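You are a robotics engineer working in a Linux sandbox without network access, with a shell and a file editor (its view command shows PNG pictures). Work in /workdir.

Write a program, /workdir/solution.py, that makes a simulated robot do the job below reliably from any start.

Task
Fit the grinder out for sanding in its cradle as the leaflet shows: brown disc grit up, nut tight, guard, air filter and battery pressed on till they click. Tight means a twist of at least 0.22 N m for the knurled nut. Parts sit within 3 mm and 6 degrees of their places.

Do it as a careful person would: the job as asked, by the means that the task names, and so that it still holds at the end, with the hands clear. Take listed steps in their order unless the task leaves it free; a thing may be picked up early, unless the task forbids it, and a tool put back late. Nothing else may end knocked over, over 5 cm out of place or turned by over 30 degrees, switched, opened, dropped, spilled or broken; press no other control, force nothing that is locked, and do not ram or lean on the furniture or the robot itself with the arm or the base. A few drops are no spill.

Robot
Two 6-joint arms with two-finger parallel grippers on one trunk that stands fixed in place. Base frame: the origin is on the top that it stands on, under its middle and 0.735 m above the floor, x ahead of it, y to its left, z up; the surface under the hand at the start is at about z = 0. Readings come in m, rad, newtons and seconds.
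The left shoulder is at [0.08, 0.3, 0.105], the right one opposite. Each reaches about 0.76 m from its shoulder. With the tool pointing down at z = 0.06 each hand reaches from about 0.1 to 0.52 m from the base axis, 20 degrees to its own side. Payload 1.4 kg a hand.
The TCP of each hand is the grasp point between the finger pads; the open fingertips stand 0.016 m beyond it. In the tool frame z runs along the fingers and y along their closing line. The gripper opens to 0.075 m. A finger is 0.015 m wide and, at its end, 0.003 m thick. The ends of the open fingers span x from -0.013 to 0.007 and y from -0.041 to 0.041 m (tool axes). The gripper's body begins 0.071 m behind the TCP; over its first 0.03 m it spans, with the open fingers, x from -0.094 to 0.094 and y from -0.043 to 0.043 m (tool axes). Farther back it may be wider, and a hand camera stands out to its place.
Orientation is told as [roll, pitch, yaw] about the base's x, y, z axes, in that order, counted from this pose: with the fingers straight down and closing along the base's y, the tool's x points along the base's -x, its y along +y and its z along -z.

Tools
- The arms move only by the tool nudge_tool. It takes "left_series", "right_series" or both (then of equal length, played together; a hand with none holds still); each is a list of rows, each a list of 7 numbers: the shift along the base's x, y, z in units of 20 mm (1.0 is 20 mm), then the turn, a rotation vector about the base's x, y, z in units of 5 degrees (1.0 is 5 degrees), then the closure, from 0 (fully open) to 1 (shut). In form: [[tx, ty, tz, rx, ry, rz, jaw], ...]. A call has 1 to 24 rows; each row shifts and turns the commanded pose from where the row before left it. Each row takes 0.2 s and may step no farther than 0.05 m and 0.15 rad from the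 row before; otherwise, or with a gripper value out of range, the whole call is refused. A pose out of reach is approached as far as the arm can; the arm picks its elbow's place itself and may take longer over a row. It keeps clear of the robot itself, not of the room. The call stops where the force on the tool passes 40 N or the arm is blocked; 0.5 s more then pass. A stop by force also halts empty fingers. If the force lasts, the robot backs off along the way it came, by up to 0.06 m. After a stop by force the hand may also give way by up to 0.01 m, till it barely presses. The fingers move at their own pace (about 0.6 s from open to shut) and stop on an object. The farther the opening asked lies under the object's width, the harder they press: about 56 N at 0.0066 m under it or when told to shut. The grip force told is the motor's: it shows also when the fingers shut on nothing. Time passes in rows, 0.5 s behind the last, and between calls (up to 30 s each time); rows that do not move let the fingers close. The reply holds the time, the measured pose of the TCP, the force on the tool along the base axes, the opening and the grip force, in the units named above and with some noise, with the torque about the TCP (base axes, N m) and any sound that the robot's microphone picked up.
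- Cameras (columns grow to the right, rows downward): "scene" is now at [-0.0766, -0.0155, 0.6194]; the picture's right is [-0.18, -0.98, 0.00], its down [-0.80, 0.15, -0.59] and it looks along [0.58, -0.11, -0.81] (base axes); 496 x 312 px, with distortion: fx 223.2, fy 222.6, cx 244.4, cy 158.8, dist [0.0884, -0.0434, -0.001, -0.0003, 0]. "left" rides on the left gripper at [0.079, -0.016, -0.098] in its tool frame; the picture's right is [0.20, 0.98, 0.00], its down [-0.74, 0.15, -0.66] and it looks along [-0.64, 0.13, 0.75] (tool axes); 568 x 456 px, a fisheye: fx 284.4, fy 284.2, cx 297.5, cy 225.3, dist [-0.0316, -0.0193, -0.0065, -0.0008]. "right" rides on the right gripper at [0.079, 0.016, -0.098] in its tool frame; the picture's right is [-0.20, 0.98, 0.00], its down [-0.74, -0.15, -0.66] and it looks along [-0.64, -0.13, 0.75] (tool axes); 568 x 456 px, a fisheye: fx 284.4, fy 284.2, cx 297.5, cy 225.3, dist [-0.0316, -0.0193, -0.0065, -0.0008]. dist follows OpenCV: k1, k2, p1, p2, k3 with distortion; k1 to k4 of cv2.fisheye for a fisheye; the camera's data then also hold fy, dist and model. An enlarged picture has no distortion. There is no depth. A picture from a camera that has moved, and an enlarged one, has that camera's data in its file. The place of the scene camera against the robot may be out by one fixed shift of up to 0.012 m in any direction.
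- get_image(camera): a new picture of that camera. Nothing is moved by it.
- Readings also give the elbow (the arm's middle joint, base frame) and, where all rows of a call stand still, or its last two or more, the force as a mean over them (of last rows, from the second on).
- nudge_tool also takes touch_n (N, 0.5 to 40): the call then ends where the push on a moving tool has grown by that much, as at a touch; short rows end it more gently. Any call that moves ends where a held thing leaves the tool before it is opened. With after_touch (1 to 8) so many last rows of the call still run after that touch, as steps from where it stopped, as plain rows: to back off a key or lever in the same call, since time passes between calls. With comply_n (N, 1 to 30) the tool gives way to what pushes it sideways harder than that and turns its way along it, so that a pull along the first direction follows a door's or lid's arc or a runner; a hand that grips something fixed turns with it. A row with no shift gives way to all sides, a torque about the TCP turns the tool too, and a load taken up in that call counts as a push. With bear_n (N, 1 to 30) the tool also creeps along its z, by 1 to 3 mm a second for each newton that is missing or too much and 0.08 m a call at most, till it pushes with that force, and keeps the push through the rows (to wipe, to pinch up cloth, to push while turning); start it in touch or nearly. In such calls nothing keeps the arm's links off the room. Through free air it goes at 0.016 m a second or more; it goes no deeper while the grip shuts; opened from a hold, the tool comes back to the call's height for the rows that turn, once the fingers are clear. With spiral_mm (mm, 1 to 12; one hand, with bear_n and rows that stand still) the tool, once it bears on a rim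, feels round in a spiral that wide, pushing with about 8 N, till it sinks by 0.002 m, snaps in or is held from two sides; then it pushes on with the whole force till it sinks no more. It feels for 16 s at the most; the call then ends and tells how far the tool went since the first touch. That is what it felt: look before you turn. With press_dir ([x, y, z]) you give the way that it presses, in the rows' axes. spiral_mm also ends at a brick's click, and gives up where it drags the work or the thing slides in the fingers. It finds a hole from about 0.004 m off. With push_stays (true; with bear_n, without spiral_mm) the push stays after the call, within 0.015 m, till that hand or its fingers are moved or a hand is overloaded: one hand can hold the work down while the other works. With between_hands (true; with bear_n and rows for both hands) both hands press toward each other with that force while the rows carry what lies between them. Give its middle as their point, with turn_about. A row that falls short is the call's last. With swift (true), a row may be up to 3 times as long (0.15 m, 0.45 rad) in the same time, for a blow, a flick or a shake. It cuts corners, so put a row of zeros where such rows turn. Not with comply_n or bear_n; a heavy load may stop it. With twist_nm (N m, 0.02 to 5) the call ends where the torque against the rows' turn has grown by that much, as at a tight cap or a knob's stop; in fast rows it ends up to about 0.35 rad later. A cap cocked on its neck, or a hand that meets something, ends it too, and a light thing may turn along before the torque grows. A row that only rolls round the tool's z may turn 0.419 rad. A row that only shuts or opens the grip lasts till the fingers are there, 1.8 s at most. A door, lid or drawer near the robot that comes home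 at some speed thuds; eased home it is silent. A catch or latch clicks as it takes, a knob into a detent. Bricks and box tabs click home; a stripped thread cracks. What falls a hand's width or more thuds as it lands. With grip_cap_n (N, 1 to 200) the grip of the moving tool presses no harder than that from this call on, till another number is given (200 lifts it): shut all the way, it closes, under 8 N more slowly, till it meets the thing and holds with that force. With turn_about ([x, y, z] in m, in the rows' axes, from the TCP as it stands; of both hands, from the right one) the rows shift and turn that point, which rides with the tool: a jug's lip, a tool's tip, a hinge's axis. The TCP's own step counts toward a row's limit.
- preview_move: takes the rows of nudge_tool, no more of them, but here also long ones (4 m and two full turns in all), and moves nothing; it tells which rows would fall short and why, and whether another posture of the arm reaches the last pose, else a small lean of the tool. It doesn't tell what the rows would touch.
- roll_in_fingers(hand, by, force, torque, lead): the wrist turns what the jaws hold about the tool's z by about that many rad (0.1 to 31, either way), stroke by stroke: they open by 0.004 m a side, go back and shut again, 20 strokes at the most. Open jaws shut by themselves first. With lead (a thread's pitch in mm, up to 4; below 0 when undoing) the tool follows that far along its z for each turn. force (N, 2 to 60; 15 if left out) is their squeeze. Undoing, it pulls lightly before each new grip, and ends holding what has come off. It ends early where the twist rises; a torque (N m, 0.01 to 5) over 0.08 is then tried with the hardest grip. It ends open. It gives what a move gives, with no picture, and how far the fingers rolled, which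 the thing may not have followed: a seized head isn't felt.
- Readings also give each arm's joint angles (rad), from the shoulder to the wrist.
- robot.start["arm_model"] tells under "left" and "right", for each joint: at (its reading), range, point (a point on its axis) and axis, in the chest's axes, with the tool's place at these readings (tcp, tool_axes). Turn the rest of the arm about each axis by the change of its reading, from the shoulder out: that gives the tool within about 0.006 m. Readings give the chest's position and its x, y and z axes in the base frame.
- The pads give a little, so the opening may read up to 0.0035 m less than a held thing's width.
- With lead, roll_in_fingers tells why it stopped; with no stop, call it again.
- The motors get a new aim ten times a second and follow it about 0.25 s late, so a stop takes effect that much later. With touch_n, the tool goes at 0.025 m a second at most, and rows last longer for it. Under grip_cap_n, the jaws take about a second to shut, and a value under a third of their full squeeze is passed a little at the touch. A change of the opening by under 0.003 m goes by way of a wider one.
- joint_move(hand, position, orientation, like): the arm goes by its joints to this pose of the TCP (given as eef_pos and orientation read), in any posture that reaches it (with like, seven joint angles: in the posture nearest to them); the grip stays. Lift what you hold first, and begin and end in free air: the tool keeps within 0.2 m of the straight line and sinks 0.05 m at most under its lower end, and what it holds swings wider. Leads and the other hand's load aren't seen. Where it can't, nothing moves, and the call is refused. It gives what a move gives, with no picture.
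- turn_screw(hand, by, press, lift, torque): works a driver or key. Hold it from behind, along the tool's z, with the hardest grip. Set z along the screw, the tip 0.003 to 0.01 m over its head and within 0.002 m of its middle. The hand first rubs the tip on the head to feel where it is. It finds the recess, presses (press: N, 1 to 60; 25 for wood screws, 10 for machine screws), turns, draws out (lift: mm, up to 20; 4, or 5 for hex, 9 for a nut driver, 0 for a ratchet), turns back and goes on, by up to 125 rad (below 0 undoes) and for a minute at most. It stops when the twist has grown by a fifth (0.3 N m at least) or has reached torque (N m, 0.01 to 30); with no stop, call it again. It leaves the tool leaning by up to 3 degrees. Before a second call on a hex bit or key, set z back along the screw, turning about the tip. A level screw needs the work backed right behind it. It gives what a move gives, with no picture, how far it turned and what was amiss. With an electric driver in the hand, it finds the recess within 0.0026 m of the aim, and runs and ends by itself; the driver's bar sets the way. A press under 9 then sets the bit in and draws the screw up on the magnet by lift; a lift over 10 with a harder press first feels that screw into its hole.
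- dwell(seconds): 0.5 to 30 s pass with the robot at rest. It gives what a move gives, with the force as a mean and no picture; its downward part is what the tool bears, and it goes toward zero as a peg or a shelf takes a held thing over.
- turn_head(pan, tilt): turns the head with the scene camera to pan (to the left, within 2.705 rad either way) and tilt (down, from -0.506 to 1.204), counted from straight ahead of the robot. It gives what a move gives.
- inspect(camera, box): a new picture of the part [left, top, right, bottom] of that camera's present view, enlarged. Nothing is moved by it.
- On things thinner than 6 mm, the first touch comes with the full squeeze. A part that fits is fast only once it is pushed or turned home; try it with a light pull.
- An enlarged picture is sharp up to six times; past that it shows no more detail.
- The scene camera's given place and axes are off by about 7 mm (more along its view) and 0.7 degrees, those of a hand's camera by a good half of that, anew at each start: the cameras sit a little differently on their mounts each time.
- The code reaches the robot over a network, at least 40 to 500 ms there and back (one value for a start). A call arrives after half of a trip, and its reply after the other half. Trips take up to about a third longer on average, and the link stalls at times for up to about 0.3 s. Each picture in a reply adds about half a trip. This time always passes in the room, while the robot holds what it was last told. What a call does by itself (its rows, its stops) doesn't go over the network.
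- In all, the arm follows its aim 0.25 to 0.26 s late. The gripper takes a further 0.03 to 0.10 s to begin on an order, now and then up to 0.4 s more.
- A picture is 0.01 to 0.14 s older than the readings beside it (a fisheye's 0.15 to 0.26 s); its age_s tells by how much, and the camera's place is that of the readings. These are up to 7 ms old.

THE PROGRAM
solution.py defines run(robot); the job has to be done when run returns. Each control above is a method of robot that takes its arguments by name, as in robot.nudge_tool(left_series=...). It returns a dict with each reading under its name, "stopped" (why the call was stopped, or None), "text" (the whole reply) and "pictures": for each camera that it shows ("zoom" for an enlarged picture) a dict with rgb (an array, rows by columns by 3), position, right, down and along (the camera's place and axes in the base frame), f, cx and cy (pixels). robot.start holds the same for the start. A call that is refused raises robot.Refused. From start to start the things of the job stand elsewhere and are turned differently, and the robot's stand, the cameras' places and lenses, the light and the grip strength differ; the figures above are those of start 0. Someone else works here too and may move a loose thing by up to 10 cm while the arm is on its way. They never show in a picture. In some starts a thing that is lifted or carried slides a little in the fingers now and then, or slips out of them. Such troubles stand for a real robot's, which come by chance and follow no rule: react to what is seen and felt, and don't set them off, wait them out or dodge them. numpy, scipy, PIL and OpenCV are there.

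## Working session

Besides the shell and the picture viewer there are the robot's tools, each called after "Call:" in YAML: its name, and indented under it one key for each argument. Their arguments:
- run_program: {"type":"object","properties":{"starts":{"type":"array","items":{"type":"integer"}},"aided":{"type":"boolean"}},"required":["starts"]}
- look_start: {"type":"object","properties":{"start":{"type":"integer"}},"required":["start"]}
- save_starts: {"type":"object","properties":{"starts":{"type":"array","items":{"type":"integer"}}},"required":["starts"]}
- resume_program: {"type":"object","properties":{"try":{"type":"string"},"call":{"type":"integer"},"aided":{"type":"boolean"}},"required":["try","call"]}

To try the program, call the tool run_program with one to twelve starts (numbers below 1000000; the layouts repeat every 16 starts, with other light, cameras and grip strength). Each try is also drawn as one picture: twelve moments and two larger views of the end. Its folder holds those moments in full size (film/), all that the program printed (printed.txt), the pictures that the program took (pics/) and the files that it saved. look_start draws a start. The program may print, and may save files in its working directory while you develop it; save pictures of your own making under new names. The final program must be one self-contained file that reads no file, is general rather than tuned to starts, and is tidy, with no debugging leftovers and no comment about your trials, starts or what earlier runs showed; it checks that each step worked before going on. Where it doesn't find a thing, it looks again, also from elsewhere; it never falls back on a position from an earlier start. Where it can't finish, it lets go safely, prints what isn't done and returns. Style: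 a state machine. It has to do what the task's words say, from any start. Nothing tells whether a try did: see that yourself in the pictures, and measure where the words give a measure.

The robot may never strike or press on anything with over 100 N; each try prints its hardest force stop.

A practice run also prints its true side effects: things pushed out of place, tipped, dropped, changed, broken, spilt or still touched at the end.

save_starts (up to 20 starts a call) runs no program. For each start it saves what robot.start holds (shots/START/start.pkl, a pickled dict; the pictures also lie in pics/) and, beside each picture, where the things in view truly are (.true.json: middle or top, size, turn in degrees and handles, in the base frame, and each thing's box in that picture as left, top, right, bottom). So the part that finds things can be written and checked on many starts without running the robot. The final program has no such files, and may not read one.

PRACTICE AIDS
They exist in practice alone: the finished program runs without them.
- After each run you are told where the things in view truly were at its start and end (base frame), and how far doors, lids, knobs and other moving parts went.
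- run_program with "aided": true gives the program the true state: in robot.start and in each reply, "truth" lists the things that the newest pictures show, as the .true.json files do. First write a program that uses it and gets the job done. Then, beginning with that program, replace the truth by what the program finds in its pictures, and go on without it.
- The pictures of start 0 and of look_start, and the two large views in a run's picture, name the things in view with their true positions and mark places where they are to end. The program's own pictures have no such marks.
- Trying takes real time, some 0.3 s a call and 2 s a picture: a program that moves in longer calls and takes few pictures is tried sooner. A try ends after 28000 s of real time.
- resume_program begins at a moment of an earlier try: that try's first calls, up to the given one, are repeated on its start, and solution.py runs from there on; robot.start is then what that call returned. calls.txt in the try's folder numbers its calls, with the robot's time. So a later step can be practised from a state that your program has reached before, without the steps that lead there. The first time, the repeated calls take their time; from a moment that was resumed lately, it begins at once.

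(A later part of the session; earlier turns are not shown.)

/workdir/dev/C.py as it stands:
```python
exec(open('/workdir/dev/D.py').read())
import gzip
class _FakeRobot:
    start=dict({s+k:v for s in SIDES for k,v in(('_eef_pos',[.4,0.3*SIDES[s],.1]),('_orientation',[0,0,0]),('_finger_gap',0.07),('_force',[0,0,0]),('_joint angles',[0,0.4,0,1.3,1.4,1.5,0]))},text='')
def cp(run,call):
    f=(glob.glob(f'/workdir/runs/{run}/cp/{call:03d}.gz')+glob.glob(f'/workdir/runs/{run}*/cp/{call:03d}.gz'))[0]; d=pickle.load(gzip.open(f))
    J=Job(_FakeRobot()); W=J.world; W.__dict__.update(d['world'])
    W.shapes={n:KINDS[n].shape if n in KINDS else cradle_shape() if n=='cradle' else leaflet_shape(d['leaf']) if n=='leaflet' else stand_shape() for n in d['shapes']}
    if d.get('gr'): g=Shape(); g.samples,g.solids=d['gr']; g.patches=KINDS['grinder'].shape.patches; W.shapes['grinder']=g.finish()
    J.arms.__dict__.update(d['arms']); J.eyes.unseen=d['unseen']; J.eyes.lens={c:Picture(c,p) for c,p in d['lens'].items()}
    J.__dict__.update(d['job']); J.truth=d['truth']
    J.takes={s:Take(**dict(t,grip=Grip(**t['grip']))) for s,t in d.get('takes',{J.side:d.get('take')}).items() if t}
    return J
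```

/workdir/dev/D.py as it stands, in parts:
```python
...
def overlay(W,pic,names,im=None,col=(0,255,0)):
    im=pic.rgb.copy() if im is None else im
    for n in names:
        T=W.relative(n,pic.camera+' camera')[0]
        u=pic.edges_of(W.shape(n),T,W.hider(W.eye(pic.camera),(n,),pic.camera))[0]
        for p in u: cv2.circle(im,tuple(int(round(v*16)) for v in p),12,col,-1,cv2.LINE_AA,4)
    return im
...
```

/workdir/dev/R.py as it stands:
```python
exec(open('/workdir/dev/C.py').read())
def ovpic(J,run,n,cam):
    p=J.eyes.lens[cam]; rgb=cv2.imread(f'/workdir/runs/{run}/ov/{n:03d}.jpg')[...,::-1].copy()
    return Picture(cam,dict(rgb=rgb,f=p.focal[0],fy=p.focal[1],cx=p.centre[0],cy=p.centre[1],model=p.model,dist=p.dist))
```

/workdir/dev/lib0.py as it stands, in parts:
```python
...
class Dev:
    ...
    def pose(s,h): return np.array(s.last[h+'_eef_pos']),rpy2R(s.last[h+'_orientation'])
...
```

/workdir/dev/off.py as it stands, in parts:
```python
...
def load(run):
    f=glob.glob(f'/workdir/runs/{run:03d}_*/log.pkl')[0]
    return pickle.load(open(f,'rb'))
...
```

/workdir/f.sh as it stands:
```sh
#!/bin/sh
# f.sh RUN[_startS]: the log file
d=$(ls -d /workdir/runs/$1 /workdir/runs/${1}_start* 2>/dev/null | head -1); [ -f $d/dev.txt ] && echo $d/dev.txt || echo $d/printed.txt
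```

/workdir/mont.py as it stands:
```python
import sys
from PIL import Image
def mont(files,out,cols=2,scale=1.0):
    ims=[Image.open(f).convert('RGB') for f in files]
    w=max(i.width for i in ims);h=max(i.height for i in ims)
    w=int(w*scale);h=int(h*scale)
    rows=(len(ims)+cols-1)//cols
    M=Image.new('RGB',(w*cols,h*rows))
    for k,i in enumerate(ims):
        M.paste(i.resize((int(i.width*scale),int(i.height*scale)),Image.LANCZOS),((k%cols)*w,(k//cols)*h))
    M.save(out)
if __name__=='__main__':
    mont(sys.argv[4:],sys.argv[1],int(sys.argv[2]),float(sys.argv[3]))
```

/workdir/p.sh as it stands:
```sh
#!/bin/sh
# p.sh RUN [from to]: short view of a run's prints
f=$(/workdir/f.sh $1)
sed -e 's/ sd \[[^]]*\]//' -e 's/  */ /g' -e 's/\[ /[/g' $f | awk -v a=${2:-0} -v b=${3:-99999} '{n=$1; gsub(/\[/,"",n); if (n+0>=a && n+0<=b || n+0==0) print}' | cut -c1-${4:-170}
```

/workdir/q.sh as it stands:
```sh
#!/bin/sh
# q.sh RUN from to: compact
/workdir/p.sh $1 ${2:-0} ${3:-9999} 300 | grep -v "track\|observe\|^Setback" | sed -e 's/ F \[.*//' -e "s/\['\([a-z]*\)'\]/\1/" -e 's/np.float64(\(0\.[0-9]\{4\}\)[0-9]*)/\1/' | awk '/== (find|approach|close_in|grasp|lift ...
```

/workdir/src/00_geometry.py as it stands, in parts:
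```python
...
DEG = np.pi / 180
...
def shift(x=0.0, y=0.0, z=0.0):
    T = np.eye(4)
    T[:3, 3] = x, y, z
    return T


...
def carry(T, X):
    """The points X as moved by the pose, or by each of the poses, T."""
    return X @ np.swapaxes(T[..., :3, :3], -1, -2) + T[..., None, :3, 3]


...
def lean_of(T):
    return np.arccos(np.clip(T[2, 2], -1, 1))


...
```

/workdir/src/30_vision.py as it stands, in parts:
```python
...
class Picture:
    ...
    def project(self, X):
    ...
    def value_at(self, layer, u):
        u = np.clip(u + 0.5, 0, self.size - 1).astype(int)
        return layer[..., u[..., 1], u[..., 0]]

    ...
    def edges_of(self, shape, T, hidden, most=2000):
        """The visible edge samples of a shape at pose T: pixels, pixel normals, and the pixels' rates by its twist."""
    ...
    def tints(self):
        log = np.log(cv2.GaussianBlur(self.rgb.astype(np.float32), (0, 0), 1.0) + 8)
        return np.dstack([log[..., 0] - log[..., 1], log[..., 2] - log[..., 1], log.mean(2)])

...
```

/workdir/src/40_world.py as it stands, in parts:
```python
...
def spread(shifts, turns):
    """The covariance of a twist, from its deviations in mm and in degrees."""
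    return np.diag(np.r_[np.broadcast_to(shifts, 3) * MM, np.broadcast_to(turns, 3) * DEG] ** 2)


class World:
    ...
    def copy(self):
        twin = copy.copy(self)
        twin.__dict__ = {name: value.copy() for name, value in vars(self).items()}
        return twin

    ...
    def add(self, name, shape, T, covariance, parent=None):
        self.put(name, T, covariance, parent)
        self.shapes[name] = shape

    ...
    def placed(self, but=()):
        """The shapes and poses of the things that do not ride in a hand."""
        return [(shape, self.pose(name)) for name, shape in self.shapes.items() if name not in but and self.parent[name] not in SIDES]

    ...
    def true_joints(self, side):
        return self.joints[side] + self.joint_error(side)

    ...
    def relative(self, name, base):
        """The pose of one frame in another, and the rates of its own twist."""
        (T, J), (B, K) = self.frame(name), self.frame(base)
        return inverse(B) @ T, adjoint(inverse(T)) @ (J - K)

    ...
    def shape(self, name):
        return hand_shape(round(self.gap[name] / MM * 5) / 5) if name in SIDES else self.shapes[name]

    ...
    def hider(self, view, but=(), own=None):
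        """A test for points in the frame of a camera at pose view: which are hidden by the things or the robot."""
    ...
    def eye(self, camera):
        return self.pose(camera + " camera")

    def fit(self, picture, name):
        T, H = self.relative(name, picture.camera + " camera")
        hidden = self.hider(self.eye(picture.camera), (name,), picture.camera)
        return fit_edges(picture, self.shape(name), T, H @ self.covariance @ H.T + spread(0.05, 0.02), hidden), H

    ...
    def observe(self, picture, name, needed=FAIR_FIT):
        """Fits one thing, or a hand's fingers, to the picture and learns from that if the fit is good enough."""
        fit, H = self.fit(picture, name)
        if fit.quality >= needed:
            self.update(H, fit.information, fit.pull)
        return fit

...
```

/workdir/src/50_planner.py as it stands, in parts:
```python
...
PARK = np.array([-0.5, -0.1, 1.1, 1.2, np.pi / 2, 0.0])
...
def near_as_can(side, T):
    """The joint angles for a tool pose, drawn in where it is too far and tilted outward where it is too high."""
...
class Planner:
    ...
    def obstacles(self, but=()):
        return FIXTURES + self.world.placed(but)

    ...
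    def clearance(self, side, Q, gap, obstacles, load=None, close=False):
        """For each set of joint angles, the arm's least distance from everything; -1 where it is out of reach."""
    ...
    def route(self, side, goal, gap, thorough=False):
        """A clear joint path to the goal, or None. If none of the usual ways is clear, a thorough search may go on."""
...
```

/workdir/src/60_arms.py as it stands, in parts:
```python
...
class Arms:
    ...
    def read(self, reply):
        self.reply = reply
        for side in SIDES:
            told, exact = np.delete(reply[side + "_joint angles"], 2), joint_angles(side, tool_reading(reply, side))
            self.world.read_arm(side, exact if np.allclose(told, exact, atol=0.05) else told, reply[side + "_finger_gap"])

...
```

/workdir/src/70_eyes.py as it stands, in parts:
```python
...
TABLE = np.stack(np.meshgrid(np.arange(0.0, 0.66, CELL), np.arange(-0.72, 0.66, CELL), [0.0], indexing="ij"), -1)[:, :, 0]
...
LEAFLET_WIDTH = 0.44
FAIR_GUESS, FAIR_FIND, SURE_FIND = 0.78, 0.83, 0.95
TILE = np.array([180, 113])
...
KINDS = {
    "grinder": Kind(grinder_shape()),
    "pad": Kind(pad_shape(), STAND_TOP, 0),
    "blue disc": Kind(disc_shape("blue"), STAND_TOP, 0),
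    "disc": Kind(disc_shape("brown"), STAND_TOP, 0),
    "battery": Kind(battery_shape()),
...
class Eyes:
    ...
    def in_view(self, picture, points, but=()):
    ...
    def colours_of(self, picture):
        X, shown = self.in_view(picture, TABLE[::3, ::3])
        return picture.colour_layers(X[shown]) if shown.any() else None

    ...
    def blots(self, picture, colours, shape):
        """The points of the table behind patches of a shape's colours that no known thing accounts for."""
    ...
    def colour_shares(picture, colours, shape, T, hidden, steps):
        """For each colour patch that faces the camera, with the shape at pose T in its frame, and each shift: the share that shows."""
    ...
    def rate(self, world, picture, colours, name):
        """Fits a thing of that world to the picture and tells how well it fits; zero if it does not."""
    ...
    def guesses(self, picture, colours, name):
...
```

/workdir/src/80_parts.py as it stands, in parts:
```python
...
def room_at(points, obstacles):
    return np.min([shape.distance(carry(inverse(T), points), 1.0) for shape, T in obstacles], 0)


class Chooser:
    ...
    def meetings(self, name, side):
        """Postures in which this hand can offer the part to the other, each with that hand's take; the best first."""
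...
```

View /tmp/a.png

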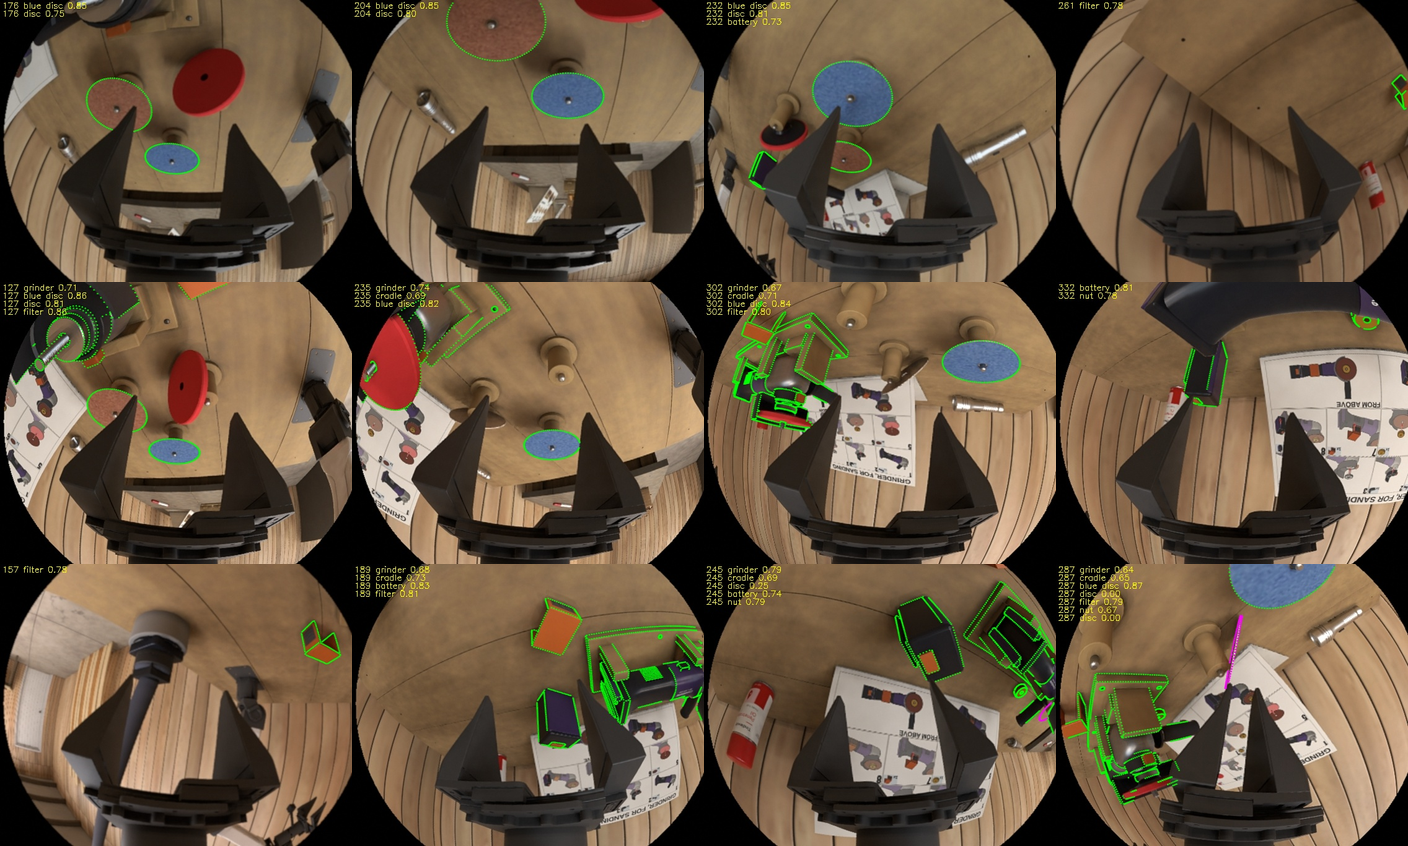

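```bash
cd /workdir && cat > /tmp/f3.py <<'E'
exec(open('/workdir/dev/R.py').read())
ims=[]
for run,n,name in (('045_start169',176,'pad'),('045_start178',127,'pad'),('045_start178',157,'pad'),('045_start178',302,'disc')):
    J=cp(run,n); E=J.eyes; pic=ovpic(J,run,n,'left'); col=E.colours_of(pic); shape=KINDS[name].shape
    print(run,n,'blots',[(b[:2]*1000).round() for b in E.blots(pic,col,shape)])
    im=pic.rgb.copy()
    globals()['FAIR_GUESS']=0.1
    for g in E.guesses(pic,col,name)[:3]:
        W=J.world.copy(); W.add(name,shape,g.pose,2*g.covariance+spread(1,1))
        W2=W.copy(); fit=W2.observe(pic,name); T=W2.relative(name,'left camera')[0]
        sh=E.colour_shares(pic,col,shape,T,W2.hider(W2.eye('left'),(name,),'left'),np.zeros((1,3)))
        whole=pic.edges_of(shape,T,lambda X: np.zeros(len(X), bool))[0]; skin=carry(W2.pose(name),shape.skin)
        print('  ',round(g.rating,2),(g.middle*1000).round(),round(lean_of(g.pose)/DEG),round(fit.quality,2),fit.count,len(whole),sh.ravel(),E.rate(W.copy(),pic,col,name),room_at(skin,J.world.placed()).min(),skin[:,2].min())
        overlay(W2,pic,[name],im,(255,255,0))
    ims+=[np.vstack([im,np.repeat((col['red' if name=='pad' else 'brown']*255).astype(np.uint8)[...,None],3,2)])]
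    if name=='pad':
        t=pic.tints(); X,s=E.in_view(pic,TABLE[::3,::3]); t-=np.median(pic.value_at(np.moveaxis(t,2,0),pic.project(X[s])),1); m=t[...,0]>0.6; print(np.percentile(t[m],[10,50,90],axis=0).round(2))
cv2.imwrite('/tmp/a.png',cv2.resize(np.hstack(ims),None,fx=0.6,fy=0.6)[...,::-1])
E
python3 /tmp/f3.py; sed -n 136,190p src/30_vision.py
```

```text
045_start169 176 blots [array([264., 294.])]
[[ 1.01  0.02 -1.12]
 [ 1.21  0.08 -1.06]
 [ 1.26  0.18 -0.83]]
045_start178 127 blots [array([300., 318.])]
[[ 0.95  0.02 -1.1 ]
 [ 1.19  0.09 -1.02]
 [ 1.22  0.25 -0.48]]
045_start178 157 blots []
[[ 0.98  0.04 -1.12]
 [ 1.2   0.1  -1.07]
 [ 1.23  0.28 -0.79]]
045_start178 302 blots [array([ 540., -156.])]


def rough_fit(picture, u, normals, rates, covariance, seed=0):
    """Cross-entropy search for the twist that lays the edges best on the picture."""
    random = np.random.default_rng(seed)
    some = random.permutation(len(u))[:300]
    u, normals, rates = u[some], normals[some], rates[some]
    prior, mean = np.linalg.inv(covariance), np.zeros(6)
    for count in (2000, 600, 600, 600, 600):
        blur = min((1.5, 2.5, 4.0, 7.0), key=lambda b: abs(b - pixel_spread(rates, covariance) / 4))
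        twists = np.vstack([mean, random.multivariate_normal(mean, covariance, count, method="eigh")])
        scores = picture.edge_match(u + np.einsum("nai,ki->kna", rates, twists), normals, blur)
        best = twists[np.argsort(0.002 * (twists @ prior * twists).sum(1) - scores)[:30]]
        mean, covariance = best[:8].mean(0), np.cov(best.T) + 0.15 * covariance
    return best[0]


@dataclass
class Fit:
    """What a picture tells about a twist, in information form; quality is the share of the edges that were found."""
    quality: float = 0.0
    count: int = 0
    information: np.ndarray = None
    pull: np.ndarray = None


def fit_edges(picture, shape, T, covariance, hidden):
    """Fits the shape, expected at pose T in the camera's frame with this covariance of its twist."""
    twist, prior, fit = np.zeros(6), np.linalg.inv(covariance), Fit()
    u, normals, rates = picture.edges_of(shape, T, hidden)
    expected = len(u)
    if expected < 15:
        return fit
    if pixel_spread(rates, covariance) > 2.0:
        twist = rough_fit(picture, u, normals, rates, covariance)
    for widening in (4.0, 2.0, 1.0):
        u, normals, rates = picture.edges_of(shape, T @ from_twist(twist), hidden)
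        if len(u) < 15:
            return Fit(count=expected)
        per_mm = norm(rates[:, :, :3], axis=(1, 2)) * MM / np.sqrt(2)
        blur, error = np.maximum(0.7, 0.17 * per_mm), np.hypot(0.35, 0.22 * per_mm)
        offsets, weights = picture.edges_across(u, normals, int(2 * widening * np.median(blur)) + 2)
        J = np.einsum("na,nai->ni", normals, rates)
        offsets = offsets + (J @ twist)[:, None]
        for narrowing in (1.4, 1.2, 1.0, 1.0):
            likely = weights * np.exp(-0.5 * ((offsets - (J @ twist)[:, None]).T / (blur * widening * narrowing)).T ** 2)
            found = likely.sum(1) / (likely.sum(1) + 0.15)
            target = (likely * offsets).sum(1) / (likely.sum(1) + 1e-12)
            # Neighbouring samples share their errors, so a whole fit counts only as a few independent ones.
            weight = found / error ** 2 * min(0.3, (40 if widening > 1 else 16) / (found.sum() + 1e-9))
            fit = Fit(found.sum() / max(len(u), 0.75 * expected), len(u), J.T @ (J * weight[:, None]), J.T @ (weight * target))
            twist = np.linalg.solve(prior + fit.information, fit.pull)
    return fit
```

View /tmp/a.png

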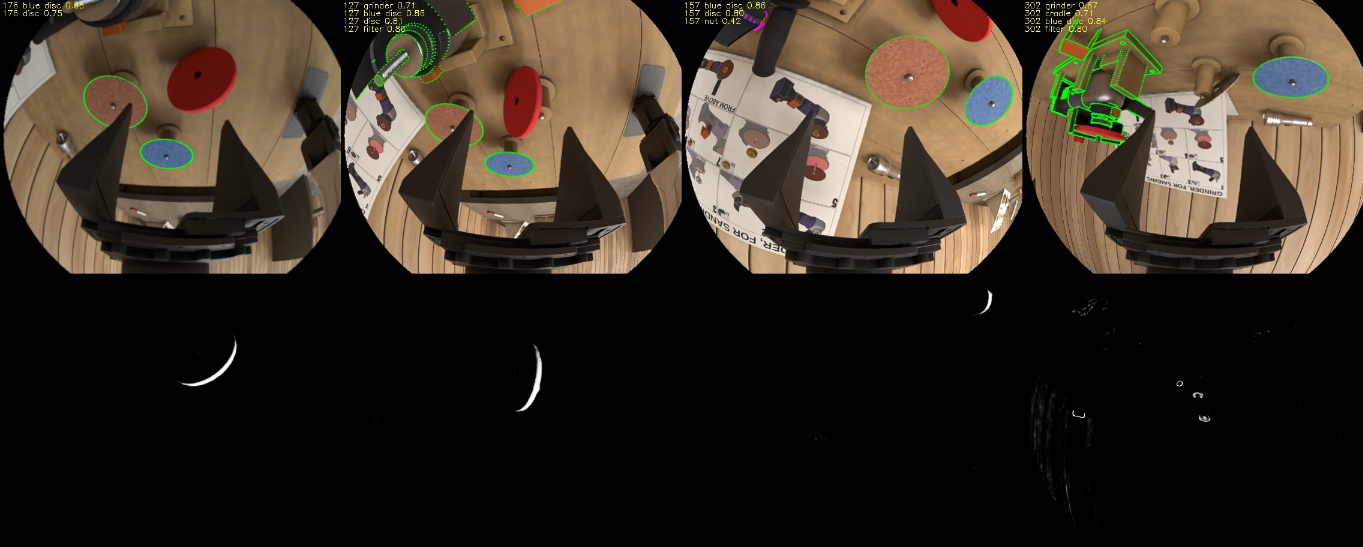

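```bash
cd /workdir && ls runs/*/log.pkl | cut -d/ -f2 | cut -d_ -f1 | uniq -c | tr '\n' ' '; cat dev/seekset.py; R=runs/045_start178/ov; python3 mont.py /tmp/a.png 5 0.5 $(ls $R/*.jpg | awk -F/ '$4>="219"' | sed -n '1~3p' | head -15)
```

```text
      1 003       1 004       1 006       8 007       8 008       1 009       1 010       1 011       1 012       1 013       1 014       1 015       1 016       1 017       1 018       1 019       1 020       1 021       1 022       1 023       1 028       1 029       1 038       1 041 """replays the searches for fallen parts: yields (tag,name,J,picture,truth)"""
exec(open('/workdir/dev/C.py').read())
import re
def episodes(run,parts,most=2):
    for d in sorted(glob.glob(f'/workdir/runs/{run}_start*')):
        L=None; seen={}
        states=[(int(m[1]),m[2],m[3]) for l in open(d+'/dev.txt') if (m:=re.match(r"\[\s*(\d+)\s+\d+s\] == (\w+) \['(\w+)'\]",l))]
        for k,(n,s,name) in enumerate(states[:-1]):
            if s=='find' and name in parts and states[k+1][0]>n+5 and states[k-1][1] in('take_stock','put_down'):
                seen[name]=seen.get(name,0)+1
                if seen[name]<=most:
                    L=L or pickle.load(open(d+'/log.pkl','rb')); yield os.path.basename(d),name,n,states[k+1][0],L
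def replay(tag,name,a,b,L):
    J=cp(tag,a); J.world.forget(name); tr=None; tiles=[]; first=True
    for i in range(a,min(b+40,len(L))):
        for t in L[i][2].get('truth') or []:
            if t['name']==TN[name] and (tr is None or i<=b): tr=t
    tr=tr or J.truth.get(TN[name])
    for i in range(a+1,b+2):
        n,kw,r=L[i] if i<=b else ('end',{}, {})
        if n=='inspect' and kw['camera']=='scene': tiles.append(Picture('scene',r['pictures']['zoom'])); continue
        if tiles: yield i-1,J,Picture.joined(tiles),tr; tiles=[]
        if 'left_eef_pos' in r: J.arms.read(r)
        if n=='get_image':
            p=Picture(kw['camera'],r['pictures'][kw['camera']]); J.look_about(p); yield i,J,p,tr
def err(name,T,tr):
    s=KINDS[name].shape; c=carry(T,s.middle[None])[0]
    return norm(c-tr['centre'])*1000,abs(lean_of(T)/DEG-tr['tilt'])
if __name__=='__main__':
    k=int(sys.argv[1]); out=[]
    for j,(tag,name,a,b,L) in enumerate(episodes(sys.argv[2],sys.argv[3].split(','),1)):
        if j%2!=k: continue
        for c,(i,J,p,tr) in enumerate(replay(tag,name,a,b,L)):
            if c>5: break
            p._directed=None; out.append((tag,name,i,J.world.copy(),J.eyes.lens,p,tr))
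        print(tag,name,a,b,tr and (tr['centre'],tr['tilt']),flush=True)
    pickle.dump(out,open(f'/tmp/seek{k}.pkl','wb'))
```

View /tmp/a.png

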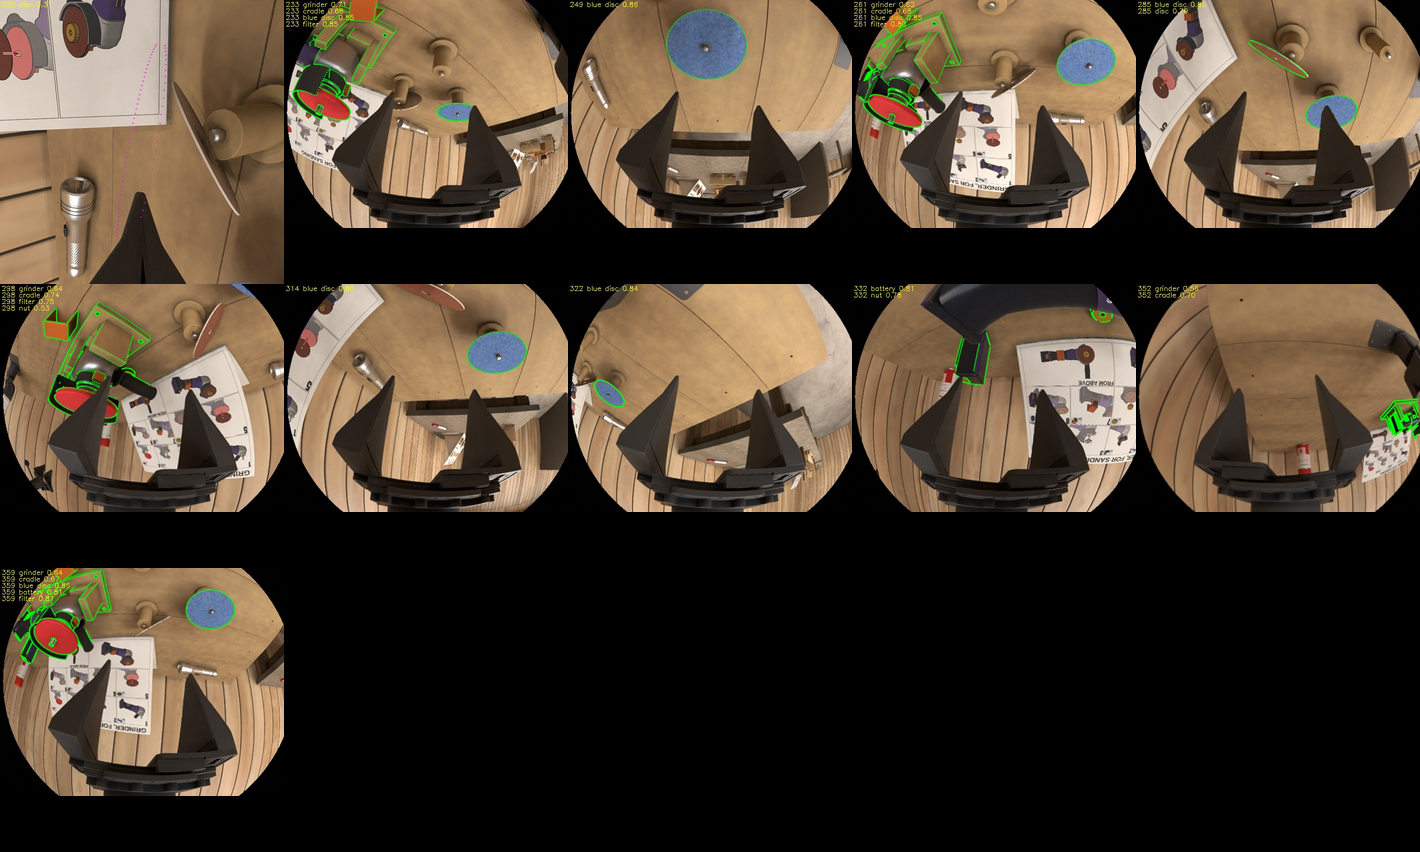

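```bash
cd /workdir && ./q.sh 045_start167 210 360 110 | grep -v "about\|settle\|PLAY\|renewed" | head -70; echo; ./q.sh 045_start171 196 303 110 | grep -v "about\|settle\|renewed" | head -90
```

```text
[0 0s] drops {'pad': 7, 'disc': 9}
[0 0s] == survey guard left gap 75.0
[210 778s] DROPPED disc [378.7 252.8 157.6]
[211 780s] SETBACK the brown disc is not in the hand
[211 780s] == take_stock disc left gap 0.0
[213 784s] find disc left
[222 809s] approach disc left
[224 816s] close_in disc left
[228 823s] take left shift 0.41 miss [-1.6 -1.3 3. ]
[228 823s] grasp disc left
[230 826s] lift disc left
[231 827s] MISS 45 pace 0.012 free True held disc F 3
[231 827s] SETBACK the brown disc is not in the hand
[231 827s] == take_stock disc left gap 0.2
[234 833s] find disc left
[236 836s] MISS 11 pace 0.035 free True held None F 3
[244 856s] approach disc left
[246 862s] close_in disc left
[248 866s] SETBACK the brown disc is no longer where it was
[248 866s] == take_stock disc left gap 50.5
[250 869s] find disc left
[264 927s] approach disc left
[266 935s] close_in disc left
[270 943s] take left shift 0.35 miss [-0.5 -1.3 0. ]
[270 943s] grasp disc left
[272 945s] lift disc left
[273 947s] MISS 25 pace 0.012 free True held disc F 3
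[273 947s] SETBACK the brown disc is not in the hand
[273 947s] == take_stock disc left gap 0.0
[276 951s] find disc left
[278 955s] MISS 11 pace 0.035 free True held None F 1
[286 975s] approach disc left
[288 983s] close_in disc left
[293 995s] take left shift 0.33 miss [-0.1 -0.9 -0.2]
[293 995s] grasp disc left
[295 996s] SETBACK the fingers missed the brown disc
[295 997s] == take_stock disc left gap 0.1
[297 1000s] find disc left
[308 1021s] approach disc left
[310 1027s] close_in disc left
[314 1034s] take left shift 0.21 miss [0.1 -1.4 -0.4]
[314 1034s] grasp disc left
[316 1036s] SETBACK the fingers missed the brown disc
[316 1036s] == take_stock disc left gap 0.1
[318 1040s] find disc left
[329 1063s] approach disc left
[331 1070s] close_in disc left
[335 1076s] take left shift 0.02 miss [-1. -0.4 0.6]
[335 1076s] grasp disc left
[337 1078s] SETBACK the fingers missed the brown disc
[337 1078s] == take_stock disc left gap 0.0
[339 1082s] find disc left
[349 1100s] approach disc left
[352 1107s] close_in disc left
[356 1115s] take left shift -0.00 miss [-2.8 0.8 0.9]
[356 1115s] grasp disc left
[358 1117s] SETBACK the fingers missed the brown disc
[358 1117s] == give_up disc left gap 0.1
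[358 1117s] GIVE UP disc
[358 1117s] == finish [] left 

[0 0s] drops {'pad': 10, 'disc': 5}
[0 0s] == survey guard left gap 74.9
[196 717s] on_seat ('scene', 0.1338) True off [0.7 0.2 -0. ] lean 0.6 yaw -30.0 gap 22.6
[196 717s] verified
[196 717s] == go_on pad left gap 22.6
[196 717s] find disc left
[196 717s] approach disc left
[198 728s] SETBACK the brown disc is no longer where it was
[198 728s] == take_stock disc left gap 32.8
[198 728s] find disc left
[207 753s] approach disc left
[209 763s] close_in disc left
[213 772s] take left shift 0.47 miss [0.7 -1.6 1.4]
[213 772s] grasp disc left
[215 775s] lift disc left
[218 778s] DROPPED disc [457.6 355.4 51.7]
[218 778s] MISS 19 pace 0.012 free True held disc F 4
[218 778s] SETBACK the brown disc is not in the hand
[218 778s] == take_stock disc left gap 0.1
[219 779s] find disc left
[228 801s] approach disc left
[231 810s] close_in disc left
[233 817s] SETBACK the brown disc is no longer where it was
[233 817s] == take_stock disc left gap 51.1
[235 822s] find disc left
[244 843s] approach disc left
[246 851s] close_in disc left
[250 860s] take left shift 0.35 miss [0.5 0.2 -0. ]
[250 860s] grasp disc left
[252 863s] lift disc left
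[254 868s] == set_aside disc left gap 42.6
[254 868s] == hand_over disc left gap 42.6
[254 1037s] == put_down disc left gap 42.6
[254 1037s] SETBACK there is no room to put the brown disc down
[254 1037s] == take_stock disc left gap 42.6
[256 1062s] == set_aside disc left gap 42.6
[256 1062s] == hand_over disc left gap 42.6
[256 1211s] == put_down disc left gap 42.6
[256 1211s] SETBACK there is no room to put the brown disc down
[256 1211s] == take_stock disc left gap 42.6
[258 1231s] == set_aside disc left gap 42.6
[258 1231s] == hand_over disc left gap 42.6
[258 1354s] == put_down disc left gap 42.6
[258 1354s] SETBACK there is no room to put the brown disc down
[258 1354s] == take_stock disc left gap 42.6
[260 1377s] == set_aside disc left gap 42.6
[260 1377s] == hand_over disc left gap 42.6
[266 1398s] close_in disc right
[270 1410s] take right shift 1.00 miss [-1. 0.1 -1.2]
[270 1410s] grasp disc right
[271 1412s] == withdraw disc right gap 0.6
[276 1429s] == set_aside disc right gap 0.6
[276 1429s] == hand_over disc right gap 0.6
[276 1429s] == put_down disc right gap 0.6
[280 1445s] find disc right
[290 1465s] approach disc left
[290 1466s] SETBACK the brown disc cannot be gripped where it lies
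[290 1466s] == take_stock disc left gap 75.0
[290 1466s] find disc left
[292 1472s] MISS 15 pace 0.035 free True held None F 4
[300 1487s] MISS 14 pace 0.035 free True held None F 3
[301 1489s] approach disc left
[301 1490s] SETBACK the brown disc cannot be gripped where it lies
[301 1490s] == give_up disc left gap 75.0
[301 1490s] GIVE UP disc
[301 1490s] == finish [] left 
```

```bash
cd /workdir && R=runs/045_start167/ov; S=runs/045_start171/ov; ls $R | awk '$1>="222"' | tr '\n' ' '; python3 mont.py /tmp/a.png 5 0.5 $R/{224,226,246,248,268,290,312,333}.jpg $S/{231,233,254,290}.jpg; ./p.sh 045_start167 222 249 200 | grep "track\|PLAY\|lift\|observe"; ./p.sh 045_start171 228 254 200 | grep "track\|PLAY\|lift\|observe"; grep -h "== lift \['disc" runs/045_*/dev.txt | cut -c1-70 | grep -v "gap 0\."
```

```text
222.jpg 224.jpg 226.jpg 244.jpg 246.jpg 248.jpg 259.jpg 262.jpg 264.jpg 266.jpg 268.jpg 286.jpg 288.jpg 290.jpg 308.jpg 310.jpg 312.jpg 329.jpg 331.jpg 333.jpg 349.jpg 352.jpg 354.jpg [0 1s] observe left left q0.86 n101 d [-3.2 -8.5 3.6] [-0.2 0.1 0.4]
[0 2s] observe right right q0.86 n103 d [8. 0.9 -4.9] [0.4 0.2 -0.1]
[222 809s] observe left disc q0.79 n89 d [7.5 2.3 -6.9] [-0.3 -1.2 -0. ]
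[224 816s] track left disc q0.80 n77 d [-0.1 0. 0.1] [-0. 0. -0.]
[226 820s] track left disc q0.82 n66 d [-0. 2.3 -0.3] [0.3 0.1 0.2]
[230 826s] PLAY None ['heard: thud']
[230 826s] == lift ['disc'] left gap 42.3 F [-4.3 1.3 12.1]
[231 827s] PLAY stopped in row 5 (left hand): the held thing left the tool; the commanded pose is now the measured one ['stopped in row 5 (left hand): the held thing left the tool; the commanded pose 
[244 856s] observe left disc q0.77 n104 d [7.2 -0.6 -3.5] [4. 2. -0.]
[246 862s] track left disc q0.77 n104 d [-0.1 0.1 0.1] [0. 0. 0.8]
[248 866s] track left disc q0.20 n99 d [0. 0. 0.] [0. 0. 0.]
[0 3s] observe left left q0.86 n103 d [8.7 2.1 -7.5] [-0.5 0.3 0.1]
[0 4s] observe right right q0.84 n102 d [2.9 -1.1 -5.5] [0.6 -0. -0.1]
[228 801s] observe left disc q0.82 n104 d [-1.2 -0.6 0.7] [-0.1 0.2 0. ]
[231 810s] track left disc q0.82 n88 d [0. 0. -0.] [0. 0. 0.]
[233 816s] track left disc q0.10 n82 d [0. 0. 0.] [0. 0. 0.]
[244 843s] observe left disc q0.83 n81 d [-3.2 -1.5 2.3] [-0.9 0.2 -0. ]
[246 851s] track left disc q0.81 n65 d [0.1 0.1 -0.1] [0. 0.1 0.8]
[248 856s] track left disc q0.84 n79 d [-0.8 0.1 -0.4] [0.1 0.1 -1.1]
[252 863s] == lift ['disc'] left gap 42.6 F [-5.9 0.9 14.8]
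[254 867s] track left disc q0.84 n99 d [-1.7 -0.2 0.5] [-0.3 1.3 -0.2]
[230  826s] == lift ['disc'] left  gap 42.3 F [-4.3  1.3 12.1]
[272  945s] == lift ['disc'] left  gap 42.3 F [ 2.2  1.5 18.7]
[178  560s] == lift ['disc'] left  gap 43.1 F [-6.3  0.8 14.7]
[200  640s] == lift ['disc'] left  gap 45.2 F [-3.  -0.2 16.8]
[215  775s] == lift ['disc'] left  gap 43.4 F [-7.5 -0.2 14.2]
[252  863s] == lift ['disc'] left  gap 42.6 F [-5.9  0.9 14.8]
[226  677s] == lift ['disc'] left  gap 44.4 F [-5.2  1.2 15.1]
[192  751s] == lift ['disc'] left  gap 1.0 F [ 0.2 -0.7 -3.6]
[217  819s] == lift ['disc'] left  gap 1.2 F [-0.3 -0.3 -3.2]
[233  842s] == lift ['disc'] left  gap 43.9 F [-1.7  0.6 15.3]
[208  687s] == lift ['disc'] left  gap 42.1 F [-3.2  1.6 16.6]
```

View /tmp/a.png

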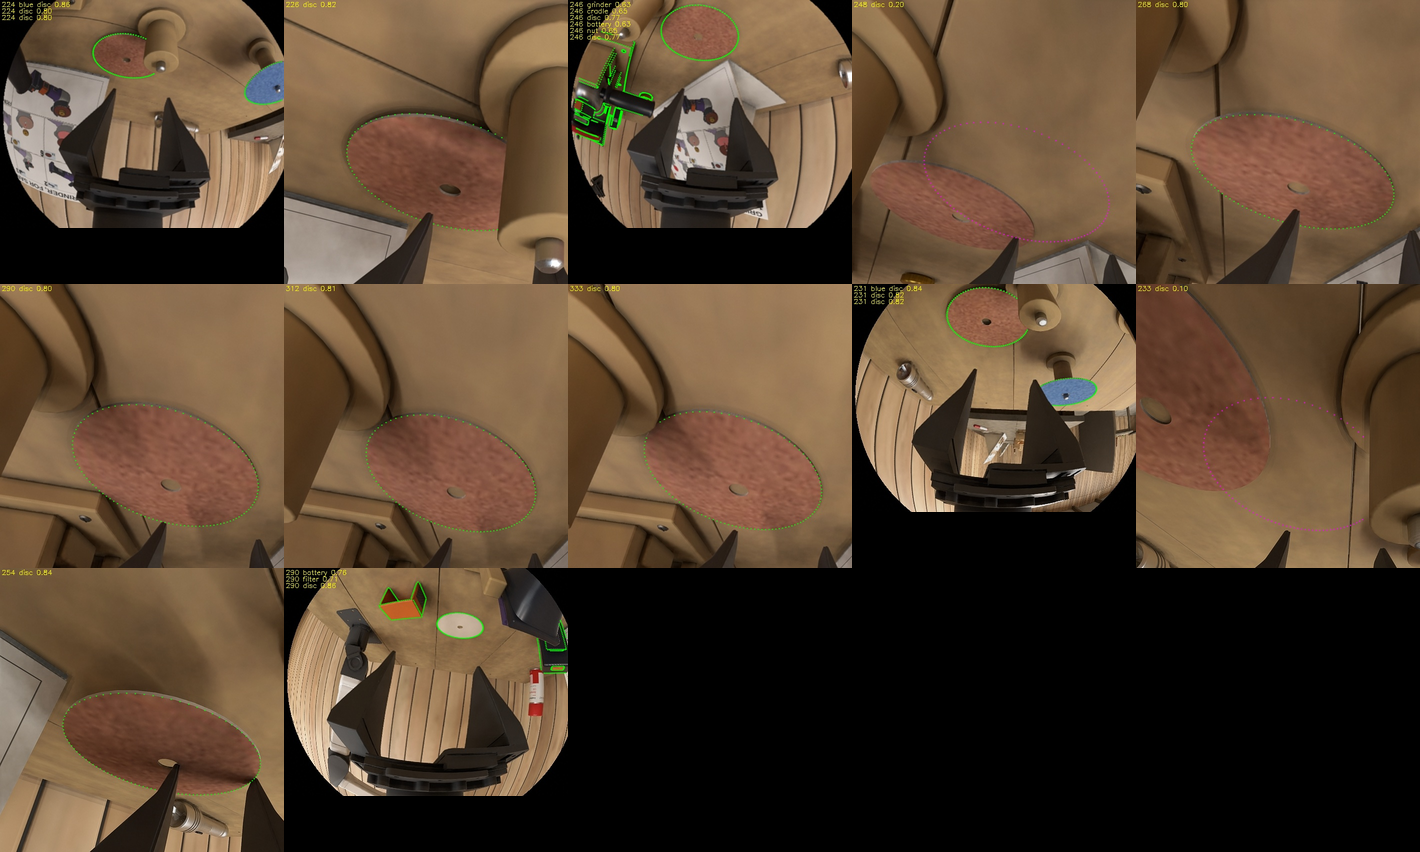

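```bash
cd /workdir && cat > /tmp/f4.py <<'E'
exec(open('/workdir/dev/R.py').read())
J=cp('045_start171',254); W=J.world; P=J.planner; side='left'
print(W.pose('disc')[:3,3],W.pose(side).round(2),W.true_joints(side).round(2))
Q=np.array([near_as_can(side,shift(z=z)@W.pose(side)) for z in np.arange(0,0.15,0.015)])
print((P.clearance(side,Q,W.gap[side],P.obstacles(),P.load(side))*1000).round())
for n in W.shapes:
    if n!='disc': print(n,(W.pose(n)[:3,3]*1000).round(),(P.clearance(side,Q,W.gap[side],[(W.shapes[n],W.pose(n))],P.load(side))*1000).round())
t=time.time(); print(P.route(side,PARK,W.gap[side]) is None,time.time()-t); print(P.route(side,PARK,W.gap[side],True) is None,time.time()-t)
J=cp('045_start171',290); W=J.world; print({n:(W.pose(n)[:3,3]*1000).round() for n in W.shapes})
J=cp('045_start171',276); W=J.world; print(W.value['disc'].round(3), J.shifts); t=time.time(); print([(t.direct,round(t.ease,2)) for j,t in J.chooser.meetings('disc','right')],time.time()-t)
E
python3 /tmp/f4.py
```

```text
[0.5064 0.2669 0.0413] [[-0.65 -0.64  0.41  0.49]
 [-0.54  0.77  0.36  0.29]
 [-0.54  0.01 -0.84  0.06]
 [ 0.    0.    0.    1.  ]] [0.13 0.37 1.69 0.68 1.99 0.74]
[-2.  3. -6. -6. -6.  0. 15. 25. 25. 25.]
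leaflet [555.  48.   0.] [10. 15. 20. 24. 25. 25. 25. 25. 25. 25.]
grinder [353. 134.  -0.] [ 3.  3. -6. -6. -6.  0. 15. 25. 25. 25.]
cradle [353. 134.  -0.] [-2. 13. 25. 25. 25. 25. 25. 25. 25. 25.]
pad stand [277. 285.   0.] [25. 25. 25. 25. 25. 25. 25. 25. 25. 25.]
blue disc [359. 414.  61.] [25. 25. 25. 25. 25. 25. 25. 25. 25. 25.]
blue disc stand [358. 414.   1.] [25. 25. 25. 25. 25. 25. 25. 25. 25. 25.]
disc stand [417. 283.  -0.] [21. 25. 25. 25. 25. 25. 25. 25. 25. 25.]
battery [ 464. -151.    0.] [25. 25. 25. 25. 25. 25. 25. 25. 25. 25.]
filter [ 206. -169.    0.] [25. 25. 25. 25. 25. 25. 25. 25. 25. 25.]
nut [202.  46.   0.] [25. 25. 25. 25. 25. 25. 25. 25. 25. 25.]
False 0.03477144241333008
False 0.06824970245361328
{'leaflet': array([555.,  48.,   0.]), 'grinder': array([353., 134.,  -0.]), 'cradle': array([353., 135.,  -0.]), 'pad stand': array([277., 285.,   0.]), 'blue disc': array([359., 414.,  61.]), 'blue disc stand': array([358., 414.,   1.]), 'disc stand': array([417., 283.,  -0.]), 'battery': array([ 464., -151.,    0.]), 'filter': array([ 206., -169.,    0.]), 'nut': array([202.,  46.,   0.])}
[[-0.853  0.522  0.007 -0.035]
 [ 0.011  0.005  1.     0.   ]
 [ 0.522  0.853 -0.01   0.032]
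 [ 0.     0.     0.     1.   ]] 10
[(True, np.float64(1.0)), (True, np.float64(1.0)), (True, np.float64(0.59)), (True, np.float64(1.0)), (True, np.float64(1.0)), (True, np.float64(1.0)), (True, np.float64(1.0)), (True, np.float64(1.0)), (True, np.float64(0.33)), (True, np.float64(1.0)), (True, np.float64(1.0)), (True, np.float64(1.0)), (True, np.float64(0.4)), (True, np.float64(1.0)), (True, np.float64(0.34)), (True, np.float64(1.0)), (True, np.float64(1.0)), (True, np.float64(1.0)), (True, np.float64(1.0)), (True, np.float64(1.0)), (True, np.float64(1.0)), (True, np.float64(0.74)), (True, np.float64(1.0)), (True, np.float64(1.0)), (True, np.float64(1.0)), (True, np.float64(1.0)), (True, np.float64(1.0)), (True, np.float64(1.0)), (True, np.float64(1.0)), (True, np.float64(1.0)), (True, np.float64(0.53)), (True, np.float64(1.0)), (True, np.float64(1.0)), (True, np.float64(1.0)), (True, np.float64(1.0)), (True, np.float64(1.0)), (True, np.float64(1.0)), (True, np.float64(0.79)), (True, np.float64(0.87)), (True, np.float64(1.0)), (True, np.float64(1.0)), (True, np.float64(1.0)), (True, np.float64(0.29)), (True, np.float64(0.31)), (True, np.float64(1.0)), (True, np.float64(1.0))] 1.6664619445800781
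```

```bash
cd /workdir && cat > /tmp/f5.py <<'E'
exec(open('/workdir/dev/R.py').read())
J=cp('045_start178',302); ims=[]
def tint(n,pts,tab):
    pic=ovpic(J,'045_start178',n,'left'); t=pic.tints(); ref=t[tab[1]-8:tab[1]+8,tab[0]-8:tab[0]+8].mean((0,1))
    for l,(x,y) in pts.items(): print(n,l,np.round(t[y-2:y+3,x-2:x+3].mean((0,1))-ref,2))
np.set_printoptions(precision=2)
tint(298,{'brown':(416,90),'stand side':(372,70),'cradle':(170,100)},(320,130))
tint(314,{'brown':(315,25),'brown2':(280,12)},(280,110))
tint(261,{'white':(340,160),'stand':(308,140)},(380,100))
tint(302,{'white':(325,150),'stand':(300,130)},(350,80))
tint(233,{'white':(255,200),'stand':(305,110)},(380,150))
E
python3 /tmp/f5.py
```

```text
298 brown [ 0.23  0.06 -0.16]
298 stand side [-0.   -0.03  0.03]
298 cradle [-0.   -0.02 -0.07]
314 brown [ 0.24  0.04 -0.26]
314 brown2 [ 0.2   0.03 -0.38]
261 white [-0.08  0.15  0.22]
261 stand [-0.02 -0.02  0.37]
302 white [-0.01  0.11 -0.44]
302 stand [ 0.01 -0.04  0.03]
233 white [ 0.07 -0.01 -0.79]
233 stand [ 0.16 -0.23 -0.86]
```

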